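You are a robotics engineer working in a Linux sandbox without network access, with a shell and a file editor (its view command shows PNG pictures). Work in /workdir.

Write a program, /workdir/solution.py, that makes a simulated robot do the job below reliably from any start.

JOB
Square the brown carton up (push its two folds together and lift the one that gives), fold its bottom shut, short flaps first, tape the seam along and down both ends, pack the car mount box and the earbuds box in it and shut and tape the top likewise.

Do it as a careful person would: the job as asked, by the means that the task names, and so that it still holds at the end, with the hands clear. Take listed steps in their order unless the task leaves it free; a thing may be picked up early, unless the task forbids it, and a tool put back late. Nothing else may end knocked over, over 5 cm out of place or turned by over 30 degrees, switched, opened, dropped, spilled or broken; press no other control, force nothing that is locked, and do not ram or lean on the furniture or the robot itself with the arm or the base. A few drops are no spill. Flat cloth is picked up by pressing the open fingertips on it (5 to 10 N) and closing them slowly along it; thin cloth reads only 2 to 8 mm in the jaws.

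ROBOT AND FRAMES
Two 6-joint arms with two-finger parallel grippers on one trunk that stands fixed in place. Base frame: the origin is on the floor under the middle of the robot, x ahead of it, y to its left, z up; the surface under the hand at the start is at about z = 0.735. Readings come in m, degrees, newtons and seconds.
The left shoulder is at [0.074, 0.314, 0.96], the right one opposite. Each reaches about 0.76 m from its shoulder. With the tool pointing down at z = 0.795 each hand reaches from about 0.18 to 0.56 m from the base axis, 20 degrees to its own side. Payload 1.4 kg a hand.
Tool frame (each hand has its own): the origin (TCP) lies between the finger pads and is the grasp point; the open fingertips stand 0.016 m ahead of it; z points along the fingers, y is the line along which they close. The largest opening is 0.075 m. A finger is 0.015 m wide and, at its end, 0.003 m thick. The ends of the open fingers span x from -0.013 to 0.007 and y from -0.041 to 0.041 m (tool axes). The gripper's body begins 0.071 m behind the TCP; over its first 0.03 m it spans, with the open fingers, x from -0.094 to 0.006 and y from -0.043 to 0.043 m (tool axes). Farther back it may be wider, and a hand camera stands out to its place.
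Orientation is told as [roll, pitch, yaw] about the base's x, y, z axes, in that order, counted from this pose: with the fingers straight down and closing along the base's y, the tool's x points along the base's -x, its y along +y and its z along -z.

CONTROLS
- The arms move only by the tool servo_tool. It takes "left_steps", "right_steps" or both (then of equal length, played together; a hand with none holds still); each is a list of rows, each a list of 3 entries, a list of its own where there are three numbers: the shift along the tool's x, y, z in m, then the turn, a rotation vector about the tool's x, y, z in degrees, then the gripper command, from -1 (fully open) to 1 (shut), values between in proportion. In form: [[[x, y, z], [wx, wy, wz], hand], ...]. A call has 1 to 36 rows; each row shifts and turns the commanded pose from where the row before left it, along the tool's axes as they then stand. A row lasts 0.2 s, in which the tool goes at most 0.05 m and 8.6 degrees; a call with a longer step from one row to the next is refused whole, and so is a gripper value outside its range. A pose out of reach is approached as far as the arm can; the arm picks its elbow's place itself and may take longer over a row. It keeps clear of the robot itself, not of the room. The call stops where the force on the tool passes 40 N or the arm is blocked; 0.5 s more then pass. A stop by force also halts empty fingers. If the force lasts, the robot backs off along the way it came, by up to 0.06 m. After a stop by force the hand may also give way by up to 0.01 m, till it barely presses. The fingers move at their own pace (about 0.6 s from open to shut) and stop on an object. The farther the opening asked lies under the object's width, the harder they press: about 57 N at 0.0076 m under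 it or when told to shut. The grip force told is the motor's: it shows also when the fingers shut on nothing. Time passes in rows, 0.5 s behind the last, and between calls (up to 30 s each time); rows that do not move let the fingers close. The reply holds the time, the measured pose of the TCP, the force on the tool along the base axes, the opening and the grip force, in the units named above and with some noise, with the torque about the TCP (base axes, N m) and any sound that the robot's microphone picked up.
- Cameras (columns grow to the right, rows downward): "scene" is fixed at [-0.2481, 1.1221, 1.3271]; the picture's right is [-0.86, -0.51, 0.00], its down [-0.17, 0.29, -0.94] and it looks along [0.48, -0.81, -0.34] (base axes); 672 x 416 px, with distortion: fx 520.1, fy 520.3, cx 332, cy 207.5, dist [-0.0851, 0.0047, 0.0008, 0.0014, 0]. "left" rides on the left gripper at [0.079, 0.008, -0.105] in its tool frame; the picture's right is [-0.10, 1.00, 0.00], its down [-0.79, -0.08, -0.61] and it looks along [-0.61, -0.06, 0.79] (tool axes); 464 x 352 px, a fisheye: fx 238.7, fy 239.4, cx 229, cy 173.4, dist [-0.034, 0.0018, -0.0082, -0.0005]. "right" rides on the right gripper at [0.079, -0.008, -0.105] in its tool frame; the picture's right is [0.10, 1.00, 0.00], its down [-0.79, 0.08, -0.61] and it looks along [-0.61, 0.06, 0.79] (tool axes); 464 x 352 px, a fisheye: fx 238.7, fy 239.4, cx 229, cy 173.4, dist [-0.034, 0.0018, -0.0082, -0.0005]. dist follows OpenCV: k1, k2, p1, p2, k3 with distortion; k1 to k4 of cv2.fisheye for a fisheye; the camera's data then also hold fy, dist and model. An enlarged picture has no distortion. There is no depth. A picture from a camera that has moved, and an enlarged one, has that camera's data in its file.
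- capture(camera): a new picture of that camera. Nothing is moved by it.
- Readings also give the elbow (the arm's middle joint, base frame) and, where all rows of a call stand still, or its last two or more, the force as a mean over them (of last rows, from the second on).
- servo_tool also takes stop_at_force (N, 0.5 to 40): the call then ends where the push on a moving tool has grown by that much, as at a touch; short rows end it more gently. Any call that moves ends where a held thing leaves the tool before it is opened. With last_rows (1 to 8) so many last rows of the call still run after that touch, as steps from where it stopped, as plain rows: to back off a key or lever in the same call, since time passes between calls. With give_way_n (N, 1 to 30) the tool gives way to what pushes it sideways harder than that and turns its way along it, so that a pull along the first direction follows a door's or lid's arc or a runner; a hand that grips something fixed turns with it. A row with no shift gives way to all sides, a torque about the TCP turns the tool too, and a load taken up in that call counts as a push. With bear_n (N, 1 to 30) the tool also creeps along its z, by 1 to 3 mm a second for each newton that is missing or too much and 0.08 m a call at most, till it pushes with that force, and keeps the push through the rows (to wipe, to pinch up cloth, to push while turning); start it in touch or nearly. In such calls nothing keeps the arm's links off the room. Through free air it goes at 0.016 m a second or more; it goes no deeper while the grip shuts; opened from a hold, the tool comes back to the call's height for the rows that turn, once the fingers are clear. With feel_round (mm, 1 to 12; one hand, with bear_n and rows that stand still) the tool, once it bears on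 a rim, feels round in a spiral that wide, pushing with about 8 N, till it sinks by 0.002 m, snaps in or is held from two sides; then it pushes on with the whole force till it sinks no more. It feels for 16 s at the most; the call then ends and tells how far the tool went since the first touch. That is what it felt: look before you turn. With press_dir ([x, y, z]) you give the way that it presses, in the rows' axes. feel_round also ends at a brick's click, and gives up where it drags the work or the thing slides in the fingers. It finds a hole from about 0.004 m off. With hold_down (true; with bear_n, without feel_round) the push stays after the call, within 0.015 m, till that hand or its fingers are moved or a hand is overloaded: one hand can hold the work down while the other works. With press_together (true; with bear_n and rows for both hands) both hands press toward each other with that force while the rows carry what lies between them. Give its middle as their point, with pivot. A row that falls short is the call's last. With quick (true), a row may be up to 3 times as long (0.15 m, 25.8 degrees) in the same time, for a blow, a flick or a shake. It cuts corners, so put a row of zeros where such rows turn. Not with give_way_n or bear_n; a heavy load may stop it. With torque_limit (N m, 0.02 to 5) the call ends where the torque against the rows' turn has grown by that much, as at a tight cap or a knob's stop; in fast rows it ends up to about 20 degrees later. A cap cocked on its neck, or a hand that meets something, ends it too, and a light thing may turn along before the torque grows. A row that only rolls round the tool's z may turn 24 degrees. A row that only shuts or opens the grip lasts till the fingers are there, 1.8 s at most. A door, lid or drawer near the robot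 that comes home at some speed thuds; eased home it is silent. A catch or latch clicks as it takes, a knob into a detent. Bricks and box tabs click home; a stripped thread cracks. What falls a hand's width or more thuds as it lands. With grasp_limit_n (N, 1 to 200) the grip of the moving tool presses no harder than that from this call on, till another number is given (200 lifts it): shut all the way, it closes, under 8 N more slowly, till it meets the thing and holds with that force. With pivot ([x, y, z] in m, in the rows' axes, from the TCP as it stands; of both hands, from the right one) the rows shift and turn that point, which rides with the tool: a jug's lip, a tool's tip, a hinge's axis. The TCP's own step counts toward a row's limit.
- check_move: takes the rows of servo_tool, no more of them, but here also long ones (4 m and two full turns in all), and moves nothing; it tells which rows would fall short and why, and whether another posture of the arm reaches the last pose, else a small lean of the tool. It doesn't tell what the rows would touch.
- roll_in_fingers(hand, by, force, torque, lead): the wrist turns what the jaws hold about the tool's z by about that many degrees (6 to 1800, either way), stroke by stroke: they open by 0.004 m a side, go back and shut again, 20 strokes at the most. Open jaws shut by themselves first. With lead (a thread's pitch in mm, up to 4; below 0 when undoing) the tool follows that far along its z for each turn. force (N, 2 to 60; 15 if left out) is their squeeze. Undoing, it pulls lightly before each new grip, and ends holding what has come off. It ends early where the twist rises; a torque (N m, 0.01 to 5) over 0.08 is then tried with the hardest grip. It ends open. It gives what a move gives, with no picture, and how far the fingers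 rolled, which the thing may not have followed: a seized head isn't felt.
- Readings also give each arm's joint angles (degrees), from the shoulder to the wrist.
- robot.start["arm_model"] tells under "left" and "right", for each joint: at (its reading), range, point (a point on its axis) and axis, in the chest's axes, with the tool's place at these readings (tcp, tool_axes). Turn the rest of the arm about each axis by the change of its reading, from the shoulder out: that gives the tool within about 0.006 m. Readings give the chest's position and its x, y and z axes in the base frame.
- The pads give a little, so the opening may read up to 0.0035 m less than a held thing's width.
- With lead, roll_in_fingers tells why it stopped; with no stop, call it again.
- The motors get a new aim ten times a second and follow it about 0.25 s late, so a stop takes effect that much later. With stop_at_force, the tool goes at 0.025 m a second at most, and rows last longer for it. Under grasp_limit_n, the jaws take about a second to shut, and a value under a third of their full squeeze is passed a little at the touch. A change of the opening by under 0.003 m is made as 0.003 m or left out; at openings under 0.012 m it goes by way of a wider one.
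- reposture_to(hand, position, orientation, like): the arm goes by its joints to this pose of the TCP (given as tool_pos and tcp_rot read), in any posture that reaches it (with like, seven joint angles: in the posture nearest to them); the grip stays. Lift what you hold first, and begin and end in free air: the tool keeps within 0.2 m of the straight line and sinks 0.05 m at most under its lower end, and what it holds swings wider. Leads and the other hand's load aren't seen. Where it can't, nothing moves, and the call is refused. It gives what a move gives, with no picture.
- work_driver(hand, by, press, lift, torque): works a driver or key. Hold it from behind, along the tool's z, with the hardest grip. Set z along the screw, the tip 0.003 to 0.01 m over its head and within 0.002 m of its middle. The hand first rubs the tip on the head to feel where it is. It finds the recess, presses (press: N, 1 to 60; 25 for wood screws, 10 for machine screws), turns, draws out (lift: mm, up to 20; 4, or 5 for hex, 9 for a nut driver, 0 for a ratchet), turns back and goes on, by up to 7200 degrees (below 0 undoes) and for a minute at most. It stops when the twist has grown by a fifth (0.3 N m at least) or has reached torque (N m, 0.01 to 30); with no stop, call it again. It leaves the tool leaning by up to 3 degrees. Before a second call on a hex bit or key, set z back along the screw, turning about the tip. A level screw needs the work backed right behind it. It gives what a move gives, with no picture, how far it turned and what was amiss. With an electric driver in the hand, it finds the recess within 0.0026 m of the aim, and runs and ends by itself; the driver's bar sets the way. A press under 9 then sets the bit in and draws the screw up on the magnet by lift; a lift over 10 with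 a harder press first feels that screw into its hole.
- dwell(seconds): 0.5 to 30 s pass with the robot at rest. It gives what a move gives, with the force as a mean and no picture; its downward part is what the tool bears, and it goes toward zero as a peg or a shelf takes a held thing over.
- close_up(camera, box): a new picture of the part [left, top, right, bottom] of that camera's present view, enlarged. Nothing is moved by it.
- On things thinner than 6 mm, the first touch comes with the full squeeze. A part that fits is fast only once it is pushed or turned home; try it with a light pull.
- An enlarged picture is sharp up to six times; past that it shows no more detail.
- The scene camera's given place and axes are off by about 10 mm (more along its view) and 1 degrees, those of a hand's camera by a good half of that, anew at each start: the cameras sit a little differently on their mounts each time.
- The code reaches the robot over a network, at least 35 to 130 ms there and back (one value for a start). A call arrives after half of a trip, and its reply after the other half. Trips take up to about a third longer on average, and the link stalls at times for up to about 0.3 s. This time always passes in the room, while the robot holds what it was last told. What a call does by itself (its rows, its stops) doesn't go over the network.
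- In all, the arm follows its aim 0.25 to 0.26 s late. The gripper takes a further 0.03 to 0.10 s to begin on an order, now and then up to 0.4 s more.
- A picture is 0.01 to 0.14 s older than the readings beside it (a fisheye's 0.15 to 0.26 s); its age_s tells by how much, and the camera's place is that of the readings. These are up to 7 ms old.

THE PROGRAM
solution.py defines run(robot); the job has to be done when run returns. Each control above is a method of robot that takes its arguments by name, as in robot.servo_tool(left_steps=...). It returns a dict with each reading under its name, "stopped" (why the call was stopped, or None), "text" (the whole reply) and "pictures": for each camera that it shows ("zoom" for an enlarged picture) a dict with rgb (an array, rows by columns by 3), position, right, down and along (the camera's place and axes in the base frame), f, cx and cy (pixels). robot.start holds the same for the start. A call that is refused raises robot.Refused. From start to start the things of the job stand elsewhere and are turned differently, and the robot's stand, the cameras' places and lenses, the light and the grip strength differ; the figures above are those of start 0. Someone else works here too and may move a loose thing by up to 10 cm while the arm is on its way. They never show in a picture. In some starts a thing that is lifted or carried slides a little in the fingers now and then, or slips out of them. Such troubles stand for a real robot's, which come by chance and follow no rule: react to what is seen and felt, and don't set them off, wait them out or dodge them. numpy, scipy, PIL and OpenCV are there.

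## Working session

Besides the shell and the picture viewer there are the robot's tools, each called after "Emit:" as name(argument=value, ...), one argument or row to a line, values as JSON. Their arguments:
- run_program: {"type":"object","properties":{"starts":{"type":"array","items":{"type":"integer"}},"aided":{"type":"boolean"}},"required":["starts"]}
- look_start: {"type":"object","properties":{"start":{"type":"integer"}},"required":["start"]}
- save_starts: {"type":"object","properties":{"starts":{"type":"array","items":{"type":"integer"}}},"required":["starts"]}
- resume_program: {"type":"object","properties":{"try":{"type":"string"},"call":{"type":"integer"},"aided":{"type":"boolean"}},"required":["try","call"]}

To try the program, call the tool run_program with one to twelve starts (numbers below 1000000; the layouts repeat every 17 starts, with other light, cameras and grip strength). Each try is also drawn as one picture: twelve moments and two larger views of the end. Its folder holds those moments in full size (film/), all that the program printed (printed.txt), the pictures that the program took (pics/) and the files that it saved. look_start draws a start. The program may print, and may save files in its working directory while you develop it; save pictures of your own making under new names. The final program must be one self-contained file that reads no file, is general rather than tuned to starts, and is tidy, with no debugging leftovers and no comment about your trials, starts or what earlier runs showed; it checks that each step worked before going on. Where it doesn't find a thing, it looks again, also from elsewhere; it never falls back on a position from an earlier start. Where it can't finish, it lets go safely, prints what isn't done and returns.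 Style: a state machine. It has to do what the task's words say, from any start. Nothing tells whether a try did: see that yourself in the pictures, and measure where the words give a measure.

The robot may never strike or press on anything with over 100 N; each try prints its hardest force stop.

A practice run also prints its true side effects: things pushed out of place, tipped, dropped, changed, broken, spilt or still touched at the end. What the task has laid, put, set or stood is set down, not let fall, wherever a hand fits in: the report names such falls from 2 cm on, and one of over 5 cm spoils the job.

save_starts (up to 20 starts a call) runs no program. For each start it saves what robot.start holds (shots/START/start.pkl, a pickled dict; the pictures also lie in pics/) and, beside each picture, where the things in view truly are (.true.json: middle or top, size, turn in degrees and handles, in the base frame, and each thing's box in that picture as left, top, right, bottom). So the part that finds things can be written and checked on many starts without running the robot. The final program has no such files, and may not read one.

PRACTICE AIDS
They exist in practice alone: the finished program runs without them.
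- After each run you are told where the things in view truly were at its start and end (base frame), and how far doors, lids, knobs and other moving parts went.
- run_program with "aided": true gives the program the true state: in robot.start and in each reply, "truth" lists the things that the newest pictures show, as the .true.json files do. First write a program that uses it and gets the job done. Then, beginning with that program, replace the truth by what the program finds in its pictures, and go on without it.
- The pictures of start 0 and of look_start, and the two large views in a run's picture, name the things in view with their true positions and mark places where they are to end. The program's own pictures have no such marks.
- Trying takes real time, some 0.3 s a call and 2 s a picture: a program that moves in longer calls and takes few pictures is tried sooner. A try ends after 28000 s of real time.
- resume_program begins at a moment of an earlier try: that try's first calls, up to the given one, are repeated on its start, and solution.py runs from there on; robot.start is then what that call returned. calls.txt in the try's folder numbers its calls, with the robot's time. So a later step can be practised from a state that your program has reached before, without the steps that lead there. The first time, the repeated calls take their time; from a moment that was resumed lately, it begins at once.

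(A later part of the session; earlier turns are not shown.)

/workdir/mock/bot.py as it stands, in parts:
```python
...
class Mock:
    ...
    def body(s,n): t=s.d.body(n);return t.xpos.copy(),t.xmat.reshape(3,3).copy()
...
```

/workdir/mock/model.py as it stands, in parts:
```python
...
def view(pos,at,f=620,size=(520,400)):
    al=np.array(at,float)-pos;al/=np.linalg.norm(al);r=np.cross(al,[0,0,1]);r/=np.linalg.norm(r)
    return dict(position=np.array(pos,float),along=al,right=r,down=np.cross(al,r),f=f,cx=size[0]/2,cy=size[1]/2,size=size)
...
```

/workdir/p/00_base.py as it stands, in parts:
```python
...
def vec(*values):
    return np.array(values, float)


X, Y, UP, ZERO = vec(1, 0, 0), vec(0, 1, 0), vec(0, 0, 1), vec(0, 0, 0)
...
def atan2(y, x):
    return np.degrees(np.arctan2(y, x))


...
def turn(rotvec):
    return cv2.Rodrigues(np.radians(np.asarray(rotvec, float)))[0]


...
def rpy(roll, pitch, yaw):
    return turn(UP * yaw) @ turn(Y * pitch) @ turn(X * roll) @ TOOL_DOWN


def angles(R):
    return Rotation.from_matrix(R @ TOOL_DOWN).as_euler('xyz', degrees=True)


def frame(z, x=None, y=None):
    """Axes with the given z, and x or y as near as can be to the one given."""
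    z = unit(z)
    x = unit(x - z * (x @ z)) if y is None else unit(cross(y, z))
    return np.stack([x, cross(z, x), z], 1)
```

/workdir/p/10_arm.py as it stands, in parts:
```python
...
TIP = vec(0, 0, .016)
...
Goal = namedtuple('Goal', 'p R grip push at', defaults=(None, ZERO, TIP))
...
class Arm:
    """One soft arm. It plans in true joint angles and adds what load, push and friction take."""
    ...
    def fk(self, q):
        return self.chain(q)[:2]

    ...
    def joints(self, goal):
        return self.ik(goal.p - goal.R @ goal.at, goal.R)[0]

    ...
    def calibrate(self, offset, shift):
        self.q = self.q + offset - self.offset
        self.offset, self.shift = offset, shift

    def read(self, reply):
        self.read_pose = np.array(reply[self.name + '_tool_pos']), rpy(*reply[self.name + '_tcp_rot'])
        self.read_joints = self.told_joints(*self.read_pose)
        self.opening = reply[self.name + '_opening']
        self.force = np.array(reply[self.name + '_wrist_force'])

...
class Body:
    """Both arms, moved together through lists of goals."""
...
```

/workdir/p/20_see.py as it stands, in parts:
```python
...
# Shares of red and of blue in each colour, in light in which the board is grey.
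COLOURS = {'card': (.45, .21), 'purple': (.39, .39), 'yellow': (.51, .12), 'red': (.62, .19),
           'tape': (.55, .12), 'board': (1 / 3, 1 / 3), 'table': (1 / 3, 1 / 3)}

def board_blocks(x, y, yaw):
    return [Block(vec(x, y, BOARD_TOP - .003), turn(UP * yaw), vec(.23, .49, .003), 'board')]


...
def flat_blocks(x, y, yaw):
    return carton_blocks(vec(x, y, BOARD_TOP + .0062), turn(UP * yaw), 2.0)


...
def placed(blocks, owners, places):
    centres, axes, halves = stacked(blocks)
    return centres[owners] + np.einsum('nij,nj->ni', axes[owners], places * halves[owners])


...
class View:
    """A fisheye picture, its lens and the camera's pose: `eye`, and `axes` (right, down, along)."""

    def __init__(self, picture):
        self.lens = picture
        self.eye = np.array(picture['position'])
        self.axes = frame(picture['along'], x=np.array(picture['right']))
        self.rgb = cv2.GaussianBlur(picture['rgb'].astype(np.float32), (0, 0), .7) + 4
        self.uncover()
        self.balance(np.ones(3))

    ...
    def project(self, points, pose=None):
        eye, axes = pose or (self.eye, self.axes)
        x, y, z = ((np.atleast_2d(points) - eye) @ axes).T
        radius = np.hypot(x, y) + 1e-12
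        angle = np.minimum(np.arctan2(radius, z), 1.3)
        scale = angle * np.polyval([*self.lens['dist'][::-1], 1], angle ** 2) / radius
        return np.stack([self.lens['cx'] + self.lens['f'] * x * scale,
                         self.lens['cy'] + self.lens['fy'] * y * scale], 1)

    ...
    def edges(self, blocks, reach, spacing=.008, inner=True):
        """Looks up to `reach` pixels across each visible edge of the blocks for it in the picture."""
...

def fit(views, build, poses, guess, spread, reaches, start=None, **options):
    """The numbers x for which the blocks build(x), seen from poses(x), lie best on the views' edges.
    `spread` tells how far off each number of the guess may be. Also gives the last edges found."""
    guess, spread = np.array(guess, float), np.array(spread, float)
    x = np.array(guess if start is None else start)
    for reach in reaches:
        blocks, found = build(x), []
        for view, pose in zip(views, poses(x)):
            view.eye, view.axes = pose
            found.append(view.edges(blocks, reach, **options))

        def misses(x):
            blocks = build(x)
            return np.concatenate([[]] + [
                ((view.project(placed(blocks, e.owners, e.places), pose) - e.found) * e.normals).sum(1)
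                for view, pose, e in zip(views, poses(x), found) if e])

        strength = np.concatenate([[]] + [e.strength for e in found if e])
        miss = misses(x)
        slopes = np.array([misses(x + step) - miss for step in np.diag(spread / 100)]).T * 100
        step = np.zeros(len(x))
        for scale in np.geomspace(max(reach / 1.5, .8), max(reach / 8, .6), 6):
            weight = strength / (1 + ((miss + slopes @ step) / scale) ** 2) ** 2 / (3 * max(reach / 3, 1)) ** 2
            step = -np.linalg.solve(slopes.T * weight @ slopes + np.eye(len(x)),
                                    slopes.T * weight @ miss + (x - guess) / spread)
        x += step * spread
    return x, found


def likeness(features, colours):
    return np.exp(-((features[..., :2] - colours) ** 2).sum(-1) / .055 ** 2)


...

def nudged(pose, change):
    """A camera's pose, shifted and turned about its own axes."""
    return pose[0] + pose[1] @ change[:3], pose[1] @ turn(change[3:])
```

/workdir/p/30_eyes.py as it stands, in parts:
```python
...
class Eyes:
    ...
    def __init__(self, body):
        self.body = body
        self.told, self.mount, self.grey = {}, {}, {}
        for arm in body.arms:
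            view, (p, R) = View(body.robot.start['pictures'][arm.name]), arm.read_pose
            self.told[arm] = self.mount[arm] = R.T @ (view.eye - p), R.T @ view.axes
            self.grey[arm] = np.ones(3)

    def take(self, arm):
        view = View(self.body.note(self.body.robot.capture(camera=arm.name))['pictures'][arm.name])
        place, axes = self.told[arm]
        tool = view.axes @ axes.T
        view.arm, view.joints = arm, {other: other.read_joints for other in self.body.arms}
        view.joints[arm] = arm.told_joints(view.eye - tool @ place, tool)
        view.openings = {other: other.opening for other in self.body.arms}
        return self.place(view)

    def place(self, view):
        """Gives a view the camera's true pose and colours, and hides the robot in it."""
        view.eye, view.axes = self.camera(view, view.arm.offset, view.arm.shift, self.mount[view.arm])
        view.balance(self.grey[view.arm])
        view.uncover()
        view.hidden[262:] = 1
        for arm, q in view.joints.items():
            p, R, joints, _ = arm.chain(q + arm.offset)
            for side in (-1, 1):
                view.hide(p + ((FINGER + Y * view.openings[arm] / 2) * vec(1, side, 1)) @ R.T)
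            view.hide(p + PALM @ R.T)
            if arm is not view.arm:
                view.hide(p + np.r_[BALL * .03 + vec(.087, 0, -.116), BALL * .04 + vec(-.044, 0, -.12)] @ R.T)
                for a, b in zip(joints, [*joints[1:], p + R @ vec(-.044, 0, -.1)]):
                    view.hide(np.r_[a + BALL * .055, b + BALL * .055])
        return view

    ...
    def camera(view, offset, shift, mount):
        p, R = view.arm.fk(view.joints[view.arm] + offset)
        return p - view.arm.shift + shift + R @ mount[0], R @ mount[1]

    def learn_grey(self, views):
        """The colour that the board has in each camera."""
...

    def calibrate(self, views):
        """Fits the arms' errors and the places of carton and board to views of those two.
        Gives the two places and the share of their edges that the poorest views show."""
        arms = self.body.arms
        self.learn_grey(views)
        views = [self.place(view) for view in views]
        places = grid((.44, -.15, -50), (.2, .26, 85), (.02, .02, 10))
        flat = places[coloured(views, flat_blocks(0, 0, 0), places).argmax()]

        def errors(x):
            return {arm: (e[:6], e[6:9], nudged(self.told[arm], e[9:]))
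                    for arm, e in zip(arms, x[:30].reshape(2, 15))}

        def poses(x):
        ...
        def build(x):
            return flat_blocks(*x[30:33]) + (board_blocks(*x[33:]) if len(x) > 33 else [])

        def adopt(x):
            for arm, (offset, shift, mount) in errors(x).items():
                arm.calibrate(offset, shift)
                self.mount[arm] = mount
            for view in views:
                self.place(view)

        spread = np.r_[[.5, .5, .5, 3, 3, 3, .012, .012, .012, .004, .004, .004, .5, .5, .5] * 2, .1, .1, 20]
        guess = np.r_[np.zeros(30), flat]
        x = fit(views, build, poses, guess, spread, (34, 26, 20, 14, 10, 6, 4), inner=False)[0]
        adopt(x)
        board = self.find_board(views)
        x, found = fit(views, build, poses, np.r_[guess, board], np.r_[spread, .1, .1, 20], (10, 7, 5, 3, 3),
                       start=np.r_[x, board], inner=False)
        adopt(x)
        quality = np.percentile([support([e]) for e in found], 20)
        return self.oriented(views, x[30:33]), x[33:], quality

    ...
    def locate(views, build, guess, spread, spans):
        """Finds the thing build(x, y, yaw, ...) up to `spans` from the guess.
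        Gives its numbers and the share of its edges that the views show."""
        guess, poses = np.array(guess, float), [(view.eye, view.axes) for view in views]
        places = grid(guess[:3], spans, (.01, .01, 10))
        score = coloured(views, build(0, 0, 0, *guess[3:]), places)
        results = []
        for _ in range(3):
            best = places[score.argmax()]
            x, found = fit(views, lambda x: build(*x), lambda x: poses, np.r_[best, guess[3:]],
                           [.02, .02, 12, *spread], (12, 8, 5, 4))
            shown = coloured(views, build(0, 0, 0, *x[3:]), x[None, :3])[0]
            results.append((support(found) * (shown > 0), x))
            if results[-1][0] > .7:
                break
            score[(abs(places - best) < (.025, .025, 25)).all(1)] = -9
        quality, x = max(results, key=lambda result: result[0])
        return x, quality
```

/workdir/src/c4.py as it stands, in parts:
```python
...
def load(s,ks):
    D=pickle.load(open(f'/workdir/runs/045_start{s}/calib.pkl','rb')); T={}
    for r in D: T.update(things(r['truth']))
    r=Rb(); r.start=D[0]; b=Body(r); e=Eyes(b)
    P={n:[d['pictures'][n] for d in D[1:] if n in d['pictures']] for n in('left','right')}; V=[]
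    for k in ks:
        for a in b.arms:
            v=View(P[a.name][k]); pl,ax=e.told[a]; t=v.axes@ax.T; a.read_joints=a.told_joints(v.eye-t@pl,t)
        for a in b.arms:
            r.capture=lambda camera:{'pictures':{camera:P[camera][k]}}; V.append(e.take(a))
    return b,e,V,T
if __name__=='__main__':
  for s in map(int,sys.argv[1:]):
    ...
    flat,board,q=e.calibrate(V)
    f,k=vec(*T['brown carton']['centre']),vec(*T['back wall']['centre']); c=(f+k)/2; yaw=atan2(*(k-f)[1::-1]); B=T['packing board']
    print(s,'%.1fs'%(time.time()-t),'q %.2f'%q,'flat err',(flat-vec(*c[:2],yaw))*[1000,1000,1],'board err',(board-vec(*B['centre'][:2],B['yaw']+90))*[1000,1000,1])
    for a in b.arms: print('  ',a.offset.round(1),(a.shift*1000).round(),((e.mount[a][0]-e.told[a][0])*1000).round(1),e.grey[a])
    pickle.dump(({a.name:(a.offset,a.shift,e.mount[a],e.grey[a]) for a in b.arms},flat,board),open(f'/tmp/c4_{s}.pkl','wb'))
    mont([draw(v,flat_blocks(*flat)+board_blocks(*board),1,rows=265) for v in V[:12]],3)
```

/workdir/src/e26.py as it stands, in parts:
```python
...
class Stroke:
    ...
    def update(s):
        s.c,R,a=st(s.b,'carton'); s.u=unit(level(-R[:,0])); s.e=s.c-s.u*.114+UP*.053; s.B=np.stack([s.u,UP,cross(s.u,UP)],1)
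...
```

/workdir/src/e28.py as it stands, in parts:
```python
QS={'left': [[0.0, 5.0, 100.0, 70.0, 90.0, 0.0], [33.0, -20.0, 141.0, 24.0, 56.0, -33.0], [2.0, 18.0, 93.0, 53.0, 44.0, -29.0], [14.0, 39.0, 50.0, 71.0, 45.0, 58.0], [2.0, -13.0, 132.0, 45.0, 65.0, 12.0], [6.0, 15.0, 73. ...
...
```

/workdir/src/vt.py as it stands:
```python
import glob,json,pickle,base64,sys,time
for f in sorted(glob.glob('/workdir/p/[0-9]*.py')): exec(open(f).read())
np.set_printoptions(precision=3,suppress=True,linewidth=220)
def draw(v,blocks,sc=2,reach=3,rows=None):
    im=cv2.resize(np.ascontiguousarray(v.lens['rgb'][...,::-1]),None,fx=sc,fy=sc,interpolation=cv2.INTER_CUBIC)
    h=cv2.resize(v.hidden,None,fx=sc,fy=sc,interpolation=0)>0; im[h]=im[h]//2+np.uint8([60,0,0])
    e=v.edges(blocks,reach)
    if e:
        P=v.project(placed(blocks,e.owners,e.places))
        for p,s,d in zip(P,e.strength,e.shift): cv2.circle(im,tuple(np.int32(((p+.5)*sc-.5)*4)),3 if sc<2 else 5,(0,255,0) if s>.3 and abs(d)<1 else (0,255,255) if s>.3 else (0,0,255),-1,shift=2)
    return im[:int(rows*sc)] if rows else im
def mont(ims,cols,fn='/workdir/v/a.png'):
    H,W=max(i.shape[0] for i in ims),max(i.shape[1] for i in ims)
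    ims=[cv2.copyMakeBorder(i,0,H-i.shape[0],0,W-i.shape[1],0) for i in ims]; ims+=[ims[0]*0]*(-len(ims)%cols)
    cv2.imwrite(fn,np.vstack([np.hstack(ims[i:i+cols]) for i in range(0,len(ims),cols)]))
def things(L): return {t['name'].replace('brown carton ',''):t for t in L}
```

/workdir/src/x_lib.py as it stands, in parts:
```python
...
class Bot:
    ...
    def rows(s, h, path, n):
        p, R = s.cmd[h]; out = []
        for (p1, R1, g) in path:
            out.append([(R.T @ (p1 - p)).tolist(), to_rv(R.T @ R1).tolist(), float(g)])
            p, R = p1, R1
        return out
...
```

```bash
cd /workdir; python3 - <<'E'
s=open('p/20_see.py').read()
a=s.index("COLOURS = {"); b=s.index("def board_blocks")
s=s[:a]+"""COLOURS = {'card': (.42, .242), 'purple': (.374, .346), 'yellow': (.465, .18), 'red': (.59, .19),
           'tape': (.515, .165), 'board': (1 / 3, 1 / 3), 'table': (1 / 3, 1 / 3)}


"""+s[b:]
s=s.replace(".sum(-1) / .055 ** 2)",".sum(-1) / .04 ** 2)")
open('p/20_see.py','w').write(s)
E
cat > /tmp/a.py <<'E'
exec(open('/workdir/src/c4.py').read().split("if __name__")[0])
for s in (0,1,3,5,7,10):
    b,e,V,T=load(s,range(16)); flat,board,q=e.calibrate(V)
    pickle.dump(({a.name:(a.offset,a.shift,e.mount[a],e.grey[a]) for a in b.arms},flat,board),open(f'/tmp/c4_{s}.pkl','wb'))
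    f,k=vec(*T['brown carton']['centre']),vec(*T['back wall']['centre']); c=(f+k)/2; yaw=atan2(*(k-f)[1::-1]); B=T['packing board']
    print(s,'q %.2f'%q,'flat err',((flat-vec(*c[:2],yaw))*[1000,1000,1]).round(1),'board err',((board-vec(*B['centre'][:2],B['yaw']+90))*[1000,1000,1]).round(1))
    blocks=flat_blocks(*flat)+board_blocks(*board)
    for a in b.arms:
        W=[v for v in V if v.arm is a]; Es=[v.edges(blocks,3,inner=False) for v in W]; lens=dict(W[0].lens)
        def res(z,mode):
            r=[]; w=z[15:]
            for v,E in zip(W,Es):
                if not E: continue
                v.lens=dict(lens); bl=blocks
                if mode=='f': v.lens.update(f=lens['f']*(1+w[0]/100),fy=lens['fy']*(1+w[0]/100),cx=lens['cx']+w[1],cy=lens['cy']+w[2],dist=np.array(lens['dist'])+[w[3]/100,0,0,0])
                if mode=='size': bl=[x._replace(half=x.half+(vec(w[0],w[0],0) if x.colour=='card' else vec(w[1],w[1],0))/1000,centre=x.centre+UP*w[2]/1000*(x.colour=='card')) for x in blocks]
                pose=e.camera(v,z[:6],z[6:9]/1000,nudged(e.told[a],z[9:15]*[.001,.001,.001,1,1,1]))
                r.append(((v.project(placed(bl,E.owners,E.places),pose)-E.found)*E.normals).sum(1)*E.strength)
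            return np.r_[np.concatenate(r),z[:15]/[.5,.5,.5,3,3,3,12,12,12,4,4,4,.5,.5,.5]*2,w/2]
        for mode,k in dict(none=0,f=4,size=3).items():
            o=optimize.least_squares(res,np.r_[a.offset,a.shift*1000,np.zeros(6+k)],args=(mode,),loss='soft_l1',f_scale=.7,max_nfev=8)
            print('  ',a.name[0],mode,'cost %.0f'%o.cost,o.x[:6].round(1),o.x[6:9].round(),o.x[9:12].round(1),o.x[12:15].round(1),o.x[15:].round(2))
E
python3 /tmp/a.py
```

```text
0 q 0.93 flat err [ 4.3 -8.1 -0.6] board err [ 2.9 -8.6 -0.4]
   l none cost 1415 [-0.5  0.   0.   0.5 -3.2  2.8] [14.  1. -1.] [-0.4  1.  -1.1] [-0.4 -0.5  0.3] []
   l f cost 1286 [-0.5  0.4 -0.1  0.2 -3.2  3.2] [14.  1. -1.] [-0.8  0.8 -0.2] [-0.4 -0.6  0.6] [-0.83  0.13 -0.72  0.08]
   l size cost 1392 [-0.5  0.1 -0.1  0.5 -3.2  2.8] [14.  1. -1.] [-0.4  1.1 -1.1] [-0.4 -0.5  0.3] [-0.   -0.54  0.32]
   r none cost 601 [-0.3 -0.   0.2 -4.5  1.1 -0.1] [-14.  -0.   2.] [ 2.   2.1 -6. ] [ 0.2  0.8 -0.9] []
   r f cost 575 [-0.3 -0.1  0.4 -4.6  1.1  0.3] [-14.  -0.   2.] [ 1.7  1.2 -1.8] [ 0.4  1.1 -1.2] [-0.77  0.52 -1.34 -0.1 ]
   r size cost 542 [-0.3 -0.2  0.3 -4.5  1.1  0.2] [-14.  -1.   3.] [ 1.6  2.3 -5.8] [ 0.2  0.9 -1. ] [0.86 0.46 0.48]
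1 q 0.94 flat err [-14.9  -6.7  -0.7] board err [-16.   -6.    0.1]
   l none cost 1255 [ 0.4 -0.6  1.3  4.5 -0.6  3.8] [ 9.  3. -3.] [ 0.7 -1.7 -8.7] [ 0.8  1.2 -0.4] []
   l f cost 1218 [ 0.4 -0.3  1.4  4.4 -0.6  4.6] [ 9.  1. -3.] [ 0.1 -1.6 -1.5] [0.6 1.  0.3] [-2.1  -0.43 -0.06  0.43]
   l size cost 1240 [ 0.4 -0.7  1.5  4.5 -0.6  3.7] [ 9.  3. -3.] [ 0.8 -1.6 -8.6] [ 0.8  1.3 -0.5] [ 0.48  0.46 -0.34]
   r none cost 1593 [ 0.6 -1.7  1.5  1.1  2.7 -1.4] [-9. -4. -2.] [ 0.  -0.9 -6.3] [ 0.7 -0.3 -0.1] []
   r f cost 1179 [ 0.7 -0.7  0.9  1.1  2.8 -1.1] [-8. -3. -2.] [ 0.2 -0.4 -0.9] [ 0.3 -0.3 -0.3] [-2.4   0.17  0.06 -0.41]
   r size cost 1840 [ 0.6 -1.5  1.2  1.4  2.7 -1.4] [-9. -3. -2.] [ 0.  -0.6 -4.3] [ 0.8 -0.3 -0.1] [-1.02 -1.48  0.61]
3 q 0.80 flat err [-3.2 -0.2 -0.3] board err [-5.5  0.1  0.1]
   l none cost 750 [ 0.  -0.1  0.7  0.4  0.3  2.8] [ 2. -1.  0.] [-0.7  0.4 -3.2] [ 0.4 -0.4  0.5] []
   l f cost 627 [0.1 0.3 0.6 0.3 0.4 3.5] [ 3. -1.  0.] [-1.6 -1.1 -0.7] [ 0.2 -0.7  1. ] [-1.28 -0.45 -0.42  0.2 ]
   l size cost 747 [ 0.  -0.1  0.6  0.5  0.3  2.8] [ 2. -1.  0.] [-0.7  0.4 -3.1] [ 0.4 -0.4  0.5] [-0.09  0.18  0.36]
   r none cost 376 [ 0.2 -0.1  0.2 -0.   0.5 -0.9] [-2.  1. -2.] [  0.5  -1.8 -11.1] [-0.2  0.9  0.1] []
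   r f cost 330 [ 0.1 -0.1  0.3 -0.1  0.5 -0.9] [-2.  3. -2.] [ 0.5 -2.  -9.3] [-0.   1.1  0.1] [-0.86  0.75 -1.    0.26]
   r size cost 378 [ 0.2 -0.1  0.1  0.1  0.5 -0.9] [-2.  1. -1.] [  0.5  -1.4 -10.9] [-0.1  0.9  0.2] [-0.04 -0.15  0.87]
5 q 0.90 flat err [-12.3  -4.   -0.3] board err [-13.8  -1.4   0. ]
   l none cost 1799 [-0.4 -0.8  1.1  1.4 -0.8  0.6] [-4.  3.  0.] [ 0.8  0.6 -2.3] [-0.6  0.7 -0.5] []
   l f cost 1372 [-0.1  0.1  0.8  0.9 -0.7  0.9] [-4.  2. -0.] [ 0.6  0.  -0.6] [-0.9  0.6 -0.5] [-1.69 -0.31 -0.49  0.44]
   l size cost 1786 [-0.4 -0.6  1.   1.3 -0.8  0.6] [-4.  2.  0.] [ 0.7  0.6 -2.3] [-0.6  0.6 -0.5] [-0.08 -0.75  0.26]
   r none cost 668 [-0.2 -0.2  0.8  2.8 -0.7 -2.4] [ 5. -3. -1.] [ 0.3  2.7 -0.5] [-0.3 -0.1 -0.6] []
   r f cost 652 [-0.1 -0.1  0.8  2.8 -0.7 -2.4] [ 5. -2. -1.] [0.2 2.4 0.2] [-0.  -0.2 -0.6] [-0.16 -0.47 -1.2  -0.1 ]
   r size cost 655 [-0.2 -0.3  0.8  2.8 -0.7 -2.4] [ 5. -2. -1.] [ 0.3  2.6 -0.8] [-0.3 -0.1 -0.6] [ 0.55  0.19 -0.22]
7 q 0.93 flat err [-10.5   0.   -0.3] board err [-10.9  -1.5   0.4]
   l none cost 981 [ 0.1 -0.2  1.1  1.3  0.8 -2.5] [ 2. -1. -1.] [ -2.5  -2.2 -10.5] [-0.8  0.1  0.4] []
   l f cost 956 [ 0.1 -0.2  1.1  1.3  0.8 -2.2] [ 3. -1. -1.] [-2.8 -3.6 -7.5] [-0.6 -0.2  0.6] [-0.82 -0.96 -1.43  0.34]
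   l size cost 961 [ 0.1 -0.   0.9  1.3  0.8 -2.5] [ 3. -2. -0.] [ -2.5  -1.9 -10.8] [-0.9  0.1  0.4] [-0.29 -0.79  1.2 ]
   r none cost 589 [-0.  -0.6  0.7  2.2 -0.2 -3.8] [ 2.  1. -4.] [ 9.5  4.2 -7.9] [ 0.4 -0.8  1.7] []
   r f cost 535 [-0.  -0.5  0.7  2.2 -0.2 -1.3] [ 3.  0. -4.] [ 4.3  2.8 -5.5] [ 0.7  0.9 -0.3] [-0.62  0.87 -2.03 -0.02]
   r size cost 548 [-0.1 -0.3  0.6  2.2 -0.2 -3.7] [ 3.  1. -2.] [ 9.5  4.6 -7.7] [ 0.4 -0.8  1.6] [-0.31 -0.68  1.79]
10 q 0.82 flat err [-9.2 -2.2  0.2] board err [-10.4   0.6  -0.1]
   l none cost 917 [ 0.3  0.8  0.3  0.5  0.7 -0.2] [ 1. -1.  3.] [ -1.7   2.1 -17.9] [0.3 0.2 0.4] []
   l f cost 891 [ 0.3  0.8  0.5  0.2  0.7 -1.6] [ 0. -0.  5.] [-5.8  0.9 -9.7] [ 0.2  0.5 -0.7] [-1.51 -2.71 -0.1   0.42]
   l size cost 899 [ 0.3  0.7  0.6  0.1  0.6 -0.2] [0. 2. 6.] [ -2.    2.  -17.4] [0.3 0.2 0.4] [0.86 2.19 0.68]
   r none cost 452 [ 0.2 -0.6  0.6  1.3  0.6 -2.9] [ 2.  0. -5.] [-1.2  0.9 -8.2] [ 0.5 -0.   0.5] []
   r f cost 421 [ 0.2 -0.7  0.7  1.2  0.6 -2.8] [ 1.  0. -5.] [-0.7 -0.2 -4.9] [0.9 0.5 0.4] [-0.59  1.95 -2.11 -0.09]
   r size cost 606 [ 0.2 -0.8  0.6  1.3  0.6 -3.1] [-0. -1. -4.] [-0.6  0.3 -4.1] [ 0.7 -0.2  0.7] [-0.09 -0.4   0.25]
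```

```bash
cd /workdir; cat > /tmp/a.py <<'E'
exec(open('/workdir/src/vt.py').read())
class Rb: pass
def tips(light,px):
    out=[]
    for x,y in px.round().astype(int):
        patch=cv2.resize(light[y-24:y+24,x-24:x+24],None,fx=4,fy=4,interpolation=cv2.INTER_CUBIC)
        dark=patch<(np.percentile(patch,4)+np.median(patch))/2
        lab,_=ndimage.label(dark); rows,cols=np.nonzero(lab==np.bincount(lab[-1][lab[-1]>0]).argmax())
        top=rows<rows.min()+24
        out.append(vec(cols[top].mean(),rows[top].mean())/4-.375+(x-24,y-24))
    return np.array(out)
R_=[];ims=[]
import os
files=[f'shots/{n}/start.pkl' for n in range(17)]+sorted(glob.glob('shots/1[0-9][0-9]/start.pkl'))
for f in files:
    r=Rb(); r.start=pickle.load(open(f,'rb')); b=Body(r)
    for a in b.arms:
        v=View(r.start['pictures'][a.name]); p,R=a.read_pose
        P=lambda t:v.project(p+np.array([t*vec(1,s,1) for s in(-1,1)])@R.T)
        px=P(vec(.004,.039,.015)); m=tips(v.rgb.sum(2),px)
        o=optimize.least_squares(lambda d:(v.project(p+(np.array([vec(.004,.039*s,.015) for s in(-1,1)])+d/1000)@R.T)-m).ravel(),np.zeros(3))
        R_.append((*o.x,o.cost,*(m-px).ravel()))
        if len(ims)<16:
            x,y=px[0].astype(int); im=cv2.resize(v.lens['rgb'][y-25:y+25,x-25:x+25,::-1],None,fx=4,fy=4); cv2.circle(im,tuple(np.int32((m[0]-(x-25,y-25)+.5)*4)),2,(0,0,255),-1); ims.append(im)
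R_=np.array(R_); print(R_.round(1)); print(np.median(R_,0).round(2),R_.mean(0).round(2),R_.std(0).round(2)); mont(ims,8)
E
python3 /tmp/a.py
```

```text
[[  5.1   1.6  -2.9   0.   -0.6  -4.7   4.2  -4.7]
 [ -1.1  -4.9  -1.5   0.   -8.3   2.3  -7.4   2.2]
 [ -6.   -6.7   1.7   6.4  -6.6   9.7 -11.7   5. ]
 [ -9.6   2.4   4.2   0.    5.9   9.6  -1.4   9.2]
 [  5.4   3.9 -13.6   0.1  -1.2   4.5  12.6   4.2]
 [  0.5   2.7  -5.6   0.1   2.4   4.4   6.3   5.3]
 [ -2.1   4.6  -2.7   0.    6.8   4.4   8.1   5. ]
 [ -8.   -3.8   2.8   0.1  -4.2   8.6  -9.4   7. ]
 [  3.7  -3.   -6.5   0.   -8.5   1.2  -2.1   0.8]
 [  2.1  -4.1   5.3   0.   -4.6  -7.7  -7.1  -8.1]
 [  1.9  -4.2  -0.1   0.4  -7.1  -2.4  -6.5  -1.6]
 [ -3.2   7.5  16.6  25.3  17.  -13.    3.4  -3.3]
 [  4.5   2.1   2.2   0.3   2.1  -8.9   2.8  -7.9]
 [  1.9  -5.7   3.1   0.1  -8.   -6.2  -9.1  -5.9]
 [ -3.9  -0.9  -0.6   0.   -0.1   5.9  -1.6   6. ]
 [ 11.3   0.2 -13.8  35.1  -6.8   1.3  11.1  -8.9]
 [  2.4   4.8   4.2   0.1   7.7  -7.9   6.3  -7.2]
 [ 11.2  -0.1 -11.6   0.   -5.8  -6.5   9.2  -5.2]
 [  8.6   4.1  -2.6   0.3   2.2  -9.8   8.5 -11.4]
 [  2.3  -0.2   1.2   0.1  -0.   -4.7   0.1  -3.9]
 [ 14.4  -5.5 -16.2 105.1 -23.4 -15.   -1.4   2.7]
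 [ -3.4   1.9  -1.5   0.1   2.7   6.6   2.    5.8]
 [ 13.   -3.9  -4.8  60.4 -14.4 -21.4  -3.4  -7.7]
 [  7.5  -1.4  -0.9   0.   -3.1 -10.2   1.1  -9.8]
 [  9.1   3.7  -6.8   0.5  -0.2  -7.8   9.9  -7.2]
 [ -4.8   1.9  -3.    4.6   2.2  11.7   2.1   7.3]
 [ -7.   -0.7  -3.7   0.3   0.3  12.3  -0.4  13.8]
 [  4.1  -8.2 -13.8   0.1 -19.9   6.2  -6.8   6. ]
 [  3.2   0.6  -2.    1.   -0.8  -1.6   2.   -3.9]
 [  6.7  -2.7 -15.7   0.  -11.8   4.3   4.5   5.1]
 [ -2.1   5.6  -6.2   0.    7.2   7.6  11.2   8. ]
 [  7.9  -1.6  -8.6   0.   -6.8  -4.4   3.8  -3.1]
 [  5.8   0.8 -11.    0.   -5.1   2.2   6.3   1.4]
 [  2.9   1.2  -8.4   0.   -1.5   3.6   6.1   4. ]]
[ 2.65  0.05 -2.83  0.08 -1.37  1.24  2.06  1.09] [ 2.47 -0.24 -3.62  7.08 -2.72 -0.76  1.57 -0.03] [ 6.02  3.8   6.93 20.96  7.77  8.18  6.44  6.48]
```

View /workdir/v/a.png

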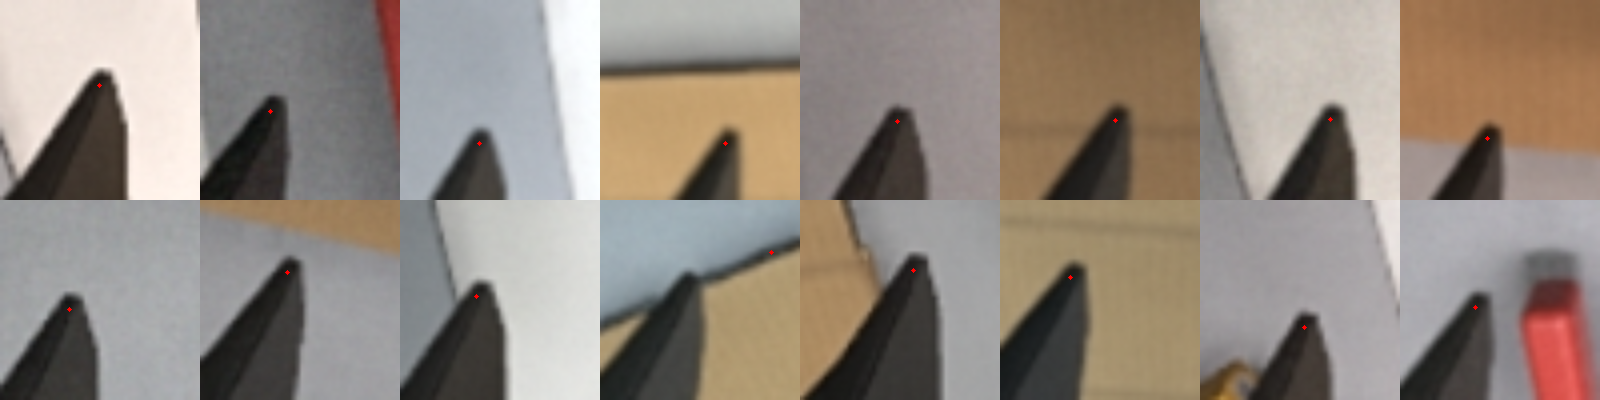

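```bash
cd /workdir; python3 - <<'E'
s=open('p/20_see.py').read()
s=s.replace('''    """A fisheye picture, its lens and the camera's pose: `eye`, and `axes` (right, down, along)."""''',
'''    """A fisheye picture and its camera: `eye`, `axes` (right, down, along) and the lens's `zoom`."""''')
s=s.replace("        self.eye = np.array(picture['position'])\n","        self.eye, self.zoom = np.array(picture['position']), 1.0\n")
s=s.replace("eye, axes = pose or (self.eye, self.axes)","eye, axes, zoom = pose or (self.eye, self.axes, self.zoom)")
s=s.replace("scale = angle * np.polyval","scale = zoom * angle * np.polyval")
s=s.replace("start=None, **options):","start=None, extra=lambda x: [], **options):")
s=s.replace("""    `spread` tells how far off each number of the guess may be. Also gives the last edges found.\"\"\"""","""    `spread` tells how far off each number of the guess may be; extra(x) are other misses, in their
    own spreads. Also gives the last edges found.\"\"\"""")
s=s.replace("view.eye, view.axes = pose","view.eye, view.axes, view.zoom = pose")
a=s.index("        strength = np.concatenate([[]] + [e.strength"); b=s.index("        x += step * spread")
s=s[:a]+'''        def doubts(x):
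            return np.r_[(x - guess) / spread, extra(x)]

        strength = np.concatenate([[]] + [e.strength for e in found if e])
        (miss, slopes), (doubt, leanings) = linear(misses, x, spread), linear(doubts, x, spread)
        step = np.zeros(len(x))
        for scale in np.geomspace(max(reach / 1.5, .8), max(reach / 8, .6), 6):
            weight = strength / (1 + ((miss + slopes @ step) / scale) ** 2) ** 2 / max(reach, 3) ** 2
            step = -np.linalg.solve(slopes.T * weight @ slopes + leanings.T @ leanings,
                                    slopes.T * weight @ miss + leanings.T @ doubt)
'''+s[b:]
s=s.replace("def fit(views",'''def linear(function, x, units):
    """A function's value at x, and its slopes per unit of each number."""
    value = function(x)
    return value, np.array([function(x + step) - value for step in np.diag(units / 100)]).T * 100


def fit(views''')
a=s.index("def nudged"); s=s[:a]
open('p/20_see.py','w').write(s)

s=open('p/30_eyes.py').read()
s=s.replace("PALM = ","TIP_MARKS = vec((.0037, -.0398, .015), (.0037, .0398, .015))   # the open tips as the camera sees them\nPALM = ")
s=s.replace("R.T @ (view.eye - p), R.T @ view.axes\n","R.T @ (view.eye - p), R.T @ view.axes, 1.0\n")
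s=s.replace("place, axes = self.told[arm]","place, axes, _ = self.told[arm]")
s=s.replace("view.eye, view.axes = self.camera(view, view.arm.offset, view.arm.shift, self.mount[view.arm])","view.eye, view.axes, view.zoom = self.camera(\n            view, view.arm.offset, view.arm.shift, self.mount[view.arm])")
s=s.replace("R @ mount[0], R @ mount[1]\n","R @ mount[0], R @ mount[1], mount[2]\n")
s=s.replace("""            return {arm: (e[:6], e[6:9], nudged(self.told[arm], e[9:]))
                    for arm, e in zip(arms, x[:30].reshape(2, 15))}
""","""            return {arm: (e[:6], e[6:9], (eye + axes @ e[9:12], axes @ turn(e[12:15]), 1 + e[15]))
                    for (arm, (eye, axes, _)), e in zip(self.told.items(), x[:32].reshape(2, 16))}

        def tip_misses(x):
            return np.ravel([own[arm][0].project(TIP_MARKS, mount) - tips[arm]
                             for arm, (_, _, mount) in errors(x).items()]) / .6
""")
s=s.replace("        arms = self.body.arms\n        self.learn_grey(views)\n","""        own = {arm: [view for view in views if view.arm is arm] for arm in self.body.arms}
        tips = {arm: self.find_tips(own[arm]) for arm in own}
        self.learn_grey(views)
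""")
s=s.replace("x[30:33]","x[32:35]").replace("x[33:]","x[35:]").replace("len(x) > 33","len(x) > 35").replace("np.zeros(30)","np.zeros(32)")
s=s.replace(""".004, .004, .004, .5, .5, .5] * 2, .1, .1, 20]""",""".004, .004, .008, .6, .6, .6, .015] * 2,
                       .1, .1, 20]""")
s=s.replace("(34, 26, 20, 14, 10, 6, 4), inner=False)[0]","(34, 26, 20, 14, 10, 6, 4),\n                extra=tip_misses, inner=False)[0]")
s=s.replace("start=np.r_[x, board], inner=False)","start=np.r_[x, board], extra=tip_misses, inner=False)")
s=s.replace("[(view.eye, view.axes) for view in views]","[(view.eye, view.axes, view.zoom) for view in views]")
s=s.replace("    def calibrate(self, views):",'''    def find_tips(self, views):
        """The pixels of the two open fingertips, which stay dark while the rest changes."""
        light, tips = np.median([view.rgb.sum(2) for view in views], 0), []
        for x, y in views[0].project(TIP_MARKS, self.told[views[0].arm]).round().astype(int):
            patch = cv2.resize(light[y - 32:y + 32, x - 32:x + 32], None, fx=4, fy=4)
            parts = ndimage.label(patch < (np.percentile(patch, 3) + np.median(patch)) / 2)[0]
            rows, columns = np.nonzero(parts == np.bincount(parts[-1], parts[-1] > 0).argmax())
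            top = rows < rows.min() + 24
            tips.append(vec(columns[top].mean(), rows[top].mean()) / 4 - .375 + (x - 32, y - 32))
        return np.array(tips)

    def calibrate(self, views):''')
open('p/30_eyes.py','w').write(s)
s=open('src/c4.py').read().replace("pl,ax=e.told[a]","pl,ax,_=e.told[a]").replace("round(1),e.grey[a])","round(1),'zoom %.3f'%e.mount[a][2])")
open('src/c4.py','w').write(s)
E
python3 src/c4.py 0 1 5 7 10 3
```

```text
0 8.7s q 0.90 flat err [ 5.37  -8.102 -0.672] board err [ 4.183 -9.396 -0.505]
   [-0.6  0.3  0.3 -0.1 -3.3  2.7] [14.  1.  0.] [-4.2 -0.6  1.6] zoom 0.991
   [-0.4 -0.   0.1 -4.4  1.1 -1. ] [-14.  -1.   3.] [ 2.   4.5 -0.6] zoom 0.992
1 8.2s q 0.92 flat err [-14.949  -5.809  -0.705] board err [-15.862  -5.085   0.078]
   [ 0.6  0.3  0.6  4.7 -0.6  4.6] [ 9.  2. -3.] [ 6.8  4.  -1.2] zoom 0.987
   [ 0.7 -0.   0.2  1.4  2.8 -1.3] [-8. -3. -1.] [11.4 -1.9 -6.3] zoom 0.994
5 8.6s q 0.91 flat err [-11.501  -3.015  -0.21 ] board err [-12.955  -0.281   0.105]
   [-0.1  0.3  0.6  1.  -0.6  1.3] [-3.  2.  1.] [ 2.3  4.7 -2.7] zoom 0.992
   [-0.1  0.1  0.5  2.8 -0.7 -2.7] [ 3. -2. -0.] [-5.3  1.8  4.8] zoom 0.989
7 8.0s q 0.92 flat err [-10.188   0.44   -0.231] board err [-10.686   0.947   0.392]
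   [-0.   0.4  0.7  1.3  0.9 -2.7] [-1.  0.  3.] [ 7.5  1.8 -0.4] zoom 0.996
   [-0.1  0.   0.4  2.1 -0.2 -1.4] [ 1. -0. -1.] [ 2.6  2.8 -2.8] zoom 0.992
10 8.6s q 0.82 flat err [-9.035 -1.478  0.307] board err [-10.153   1.341  -0.04 ]
   [ 0.3  0.6  0.1  0.8  0.7 -0.2] [1. 1. 3.] [ 6.3 -1.8 -7.8] zoom 0.989
   [ 0.3 -0.1  0.1  1.3  0.6 -2.6] [-0. -1. -3.] [ 3.4 -2.2 -0.6] zoom 0.991
3 8.6s q 0.79 flat err [-3.306 -0.341 -0.368] board err [-4.835  0.385  0.075]
   [0.2 0.4 0.3 0.5 0.3 2.2] [ 3.  1. -0.] [ 2.5 -5.5  1.6] zoom 0.988
   [ 0.3  0.  -0.  -0.   0.4 -1.2] [-3. -1. -1.] [ 9.6  2.1 -3.8] zoom 0.994
```

```bash
cd /workdir; sed -i 's/1 + e\[15\]/.992 + e[15]/; s/.6, .6, .6, .015\]/.6, .6, .6, .007]/' p/30_eyes.py; cat > src/c5.py <<'E'
exec(open('/workdir/src/c4.py').read().split("if __name__")[0])
exec(open('/workdir/src/e28.py').read().split('\n')[0])
WORK=[(vec(.43,.12,.75),rpy(-35,0,0)),(vec(.42,.07,.88),rpy(0,-20,-90)),(vec(.35,.03,.96),rpy(0,-45,-90)),(vec(.38,0,.8),rpy(0,10,0)),(vec(.4,.45,.77),rpy(0,0,-10)),(vec(.35,.4,.77),rpy(0,0,110)),(vec(.43,.1,1.1),frame(X,x=-UP))]
spread=vec(.5,.5,.5,3,3,3,.012,.012,.012,.004,.004,.008,.6,.6,.6,.007)
INFO={'left':[],'right':[]}; JW={}
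for s in (0,1,3,5,7,10):
    b,e,V,T=load(s,range(16)); C,flat,board=pickle.load(open(f'/tmp/c4_{s}.pkl','rb'))
    for a in b.arms: a.calibrate(*C[a.name][:2]); e.mount[a],e.grey[a]=C[a.name][2:]
    V=[e.place(v) for v in V]; blocks=flat_blocks(*flat)+board_blocks(*board)
    for a in b.arms:
        m=e.mount[a]; mo=lambda z:(m[0]+m[1]@z[9:12],m[1]@turn(z[12:15]),m[2]+z[15]); L=[]
        for v in (v for v in V if v.arm is a):
            E=v.edges(blocks,3,inner=False); P=placed(blocks,E.owners,E.places)
            f=lambda z:(v.project(P,e.camera(v,a.offset+z[:6]+np.r_[0,0,0,z[16:]],a.shift+z[6:9],mo(z)))*E.normals).sum(1)*E.strength/4
            J=linear(f,np.zeros(19),np.r_[spread,.3,.3,.3])[1]; H=J.T@J+np.diag([0]*16+[1]*3)
            L.append(H[:16,:16]-H[:16,16:]@np.linalg.solve(H[16:,16:],H[16:,:16]))
        J=linear(lambda z:v.project(TIP_MARKS,mo(z)).ravel()/.6,np.zeros(16),spread)[1]
        INFO[a.name].append((L,J.T@J+np.eye(16)))
        M=np.diag([1,a.side,1.]); qs=[a.joints(Goal(M@p,M@R@np.diag([1,a.side,1.]))) for p,R in WORK]
        def tipf(z):
            o=[]
            for q in qs: p,R=a.fk(q+z[:6]); o+=[*(p+z[6:9]+R@TIP)*1000,*(R@X*100)]
            return np.array(o)
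        JW[a.name]=linear(tipf,np.zeros(16),spread)[1]
for n in INFO:
    cost=lambda ks:np.sqrt(np.mean([np.trace(JW[n]@np.linalg.solve(H0+sum(L[k] for k in ks),JW[n].T))/len(JW[n]) for L,H0 in INFO[n]]))
    print(n,'all',cost(range(16)))
    for N in (4,5,6,7,8):
        best=sorted((cost(ks),ks) for ks in itertools.combinations(range(16),N) if N<6 or np.random.rand()<.4)[:2]; print(N,best)
    a=Arm(n,b.robot.start)
    for k,q in enumerate(QS[n]): p,R=a.fk(np.array(q)); print(k,q,(p+R@TIP).round(2),angles(R).round())
E
python3 src/c5.py
```

```text
left all 0.8867736744508421
4 [(np.float64(1.3523290897271125), (3, 6, 9, 15)), (np.float64(1.358592516132657), (1, 3, 9, 15))]
5 [(np.float64(1.2518269492362566), (0, 3, 6, 9, 15)), (np.float64(1.2518398100651205), (2, 3, 6, 9, 15))]
6 [(np.float64(1.1663342863002888), (0, 2, 3, 6, 9, 15)), (np.float64(1.1786694165519316), (1, 3, 7, 9, 13, 15))]
7 [(np.float64(1.1154956131294624), (0, 2, 3, 6, 9, 10, 15)), (np.float64(1.1169589823885981), (1, 2, 3, 9, 10, 13, 15))]
8 [(np.float64(1.0613844125888343), (0, 1, 2, 3, 7, 9, 13, 15)), (np.float64(1.0640554538485483), (0, 1, 2, 3, 6, 7, 9, 15))]
0 [0.0, 5.0, 100.0, 70.0, 90.0, 0.0] [0.33 0.3  0.96] [ 0. -5.  0.]
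1 [33.0, -20.0, 141.0, 24.0, 56.0, -33.0] [0.25 0.08 0.92] [ -6. -47. -74.]
2 [2.0, 18.0, 93.0, 53.0, 44.0, -29.0] [0.43 0.17 0.96] [-35. -35. -26.]
3 [14.0, 39.0, 50.0, 71.0, 45.0, 58.0] [0.48 0.04 1.06] [-44.  22.  26.]
4 [2.0, -13.0, 132.0, 45.0, 65.0, 12.0] [0.28 0.21 0.91] [-28. -11.   9.]
5 [6.0, 15.0, 73.0, 82.0, 38.0, -14.0] [0.37 0.13 1.08] [-50. -21. -15.]
6 [35.0, -12.0, 123.0, 43.0, 61.0, -47.0] [0.27 0.08 0.95] [  2. -38. -89.]
7 [24.0, -2.0, 122.0, 23.0, 82.0, -8.0] [0.39 0.13 0.92] [ -2. -38. -34.]
8 [18.0, 3.0, 119.0, 30.0, 52.0, 33.0] [0.34 0.07 0.95] [-46.  -6.   8.]
9 [-15.0, -5.0, 141.0, 24.0, 53.0, -23.0] [0.33 0.27 0.86] [-27. -32.  -7.]
10 [16.0, -12.0, 127.0, 17.0, 68.0, -64.0] [0.43 0.16 0.98] [  42.  -33. -103.]
11 [17.0, -2.0, 117.0, 35.0, 53.0, 79.0] [0.35 0.06 1.  ] [-40.  25.  43.]
12 [-2.0, -6.0, 130.0, 35.0, 42.0, 68.0] [0.34 0.15 0.97] [-43.  31.  48.]
13 [-11.0, 12.0, 108.0, 69.0, 54.0, 40.0] [0.33 0.22 0.95] [-23.  30.  48.]
14 [8.0, -1.0, 98.0, 63.0, 59.0, 29.0] [0.35 0.15 1.03] [-36.  -4.  17.]
15 [26.0, -5.0, 131.0, 22.0, 74.0, 22.0] [0.32 0.1  0.9 ] [-27. -24.  -3.]
right all 0.7725356320636487
4 [(np.float64(1.206082873280653), (1, 5, 11, 14)), (np.float64(1.2116854548925593), (1, 5, 13, 14))]
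5 [(np.float64(1.1189213156645912), (0, 1, 5, 13, 14)), (np.float64(1.1196136470990445), (1, 5, 8, 11, 14))]
6 [(np.float64(1.0481733833077784), (0, 1, 5, 8, 11, 14)), (np.float64(1.0555155573572412), (1, 4, 5, 8, 11, 14))]
7 [(np.float64(0.9934365142724982), (0, 1, 4, 5, 9, 13, 14)), (np.float64(0.99505358998808), (0, 1, 2, 4, 5, 13, 14))]
8 [(np.float64(0.9462653737196575), (0, 1, 4, 5, 8, 10, 11, 14)), (np.float64(0.9474174739614377), (0, 1, 4, 5, 10, 11, 13, 14))]
0 [0.0, 5.0, 100.0, 70.0, 90.0, 0.0] [ 0.33 -0.3   0.96] [ 0. -5.  0.]
1 [-10.0, 35.0, 89.0, 69.0, 49.0, 17.0] [ 0.4  -0.23  0.9 ] [ 37.  24. -24.]
2 [7.0, -12.0, 139.0, 16.0, 63.0, 12.0] [ 0.35 -0.17  0.91] [ 34. -31.  -5.]
3 [14.0, 13.0, 104.0, 52.0, 49.0, -9.0] [ 0.35 -0.11  0.94] [ 39. -17.  21.]
4 [50.0, -24.0, 121.0, 55.0, 126.0, -15.0] [ 0.29 -0.2   1.02] [-41. -19.  63.]
5 [37.0, -1.0, 106.0, 53.0, 109.0, 30.0] [ 0.34 -0.13  0.97] [ -5. -28.   4.]
6 [-1.0, 6.0, 120.0, 43.0, 52.0, 76.0] [ 0.37 -0.16  0.94] [ 23.  33. -66.]
7 [-13.0, 18.0, 80.0, 75.0, 70.0, -24.0] [ 0.4  -0.33  0.98] [ 16. -14.  10.]
8 [-3.0, -7.0, 127.0, 62.0, 55.0, -91.0] [ 0.29 -0.24  0.9 ] [  2. -35.  87.]
9 [7.0, 4.0, 127.0, 9.0, 51.0, 56.0] [ 0.41 -0.11  0.94] [ 53.   2. -33.]
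10 [1.0, 3.0, 126.0, 48.0, 62.0, 53.0] [ 0.3  -0.18  0.9 ] [ 20.  20. -48.]
11 [7.0, -7.0, 141.0, 15.0, 52.0, -26.0] [ 0.34 -0.17  0.88] [ 20. -44.  36.]
12 [6.0, 15.0, 86.0, 73.0, 70.0, 63.0] [ 0.39 -0.17  0.99] [ 15.  15. -54.]
13 [4.0, 0.0, 128.0, 39.0, 52.0, -61.0] [ 0.34 -0.2   0.88] [  7. -39.  67.]
14 [12.0, 15.0, 95.0, 39.0, 66.0, -70.0] [ 0.5  -0.17  0.96] [-25. -30.  96.]
15 [17.0, -10.0, 114.0, 63.0, 82.0, 83.0] [ 0.3  -0.15  0.98] [ 14.   6. -64.]
```

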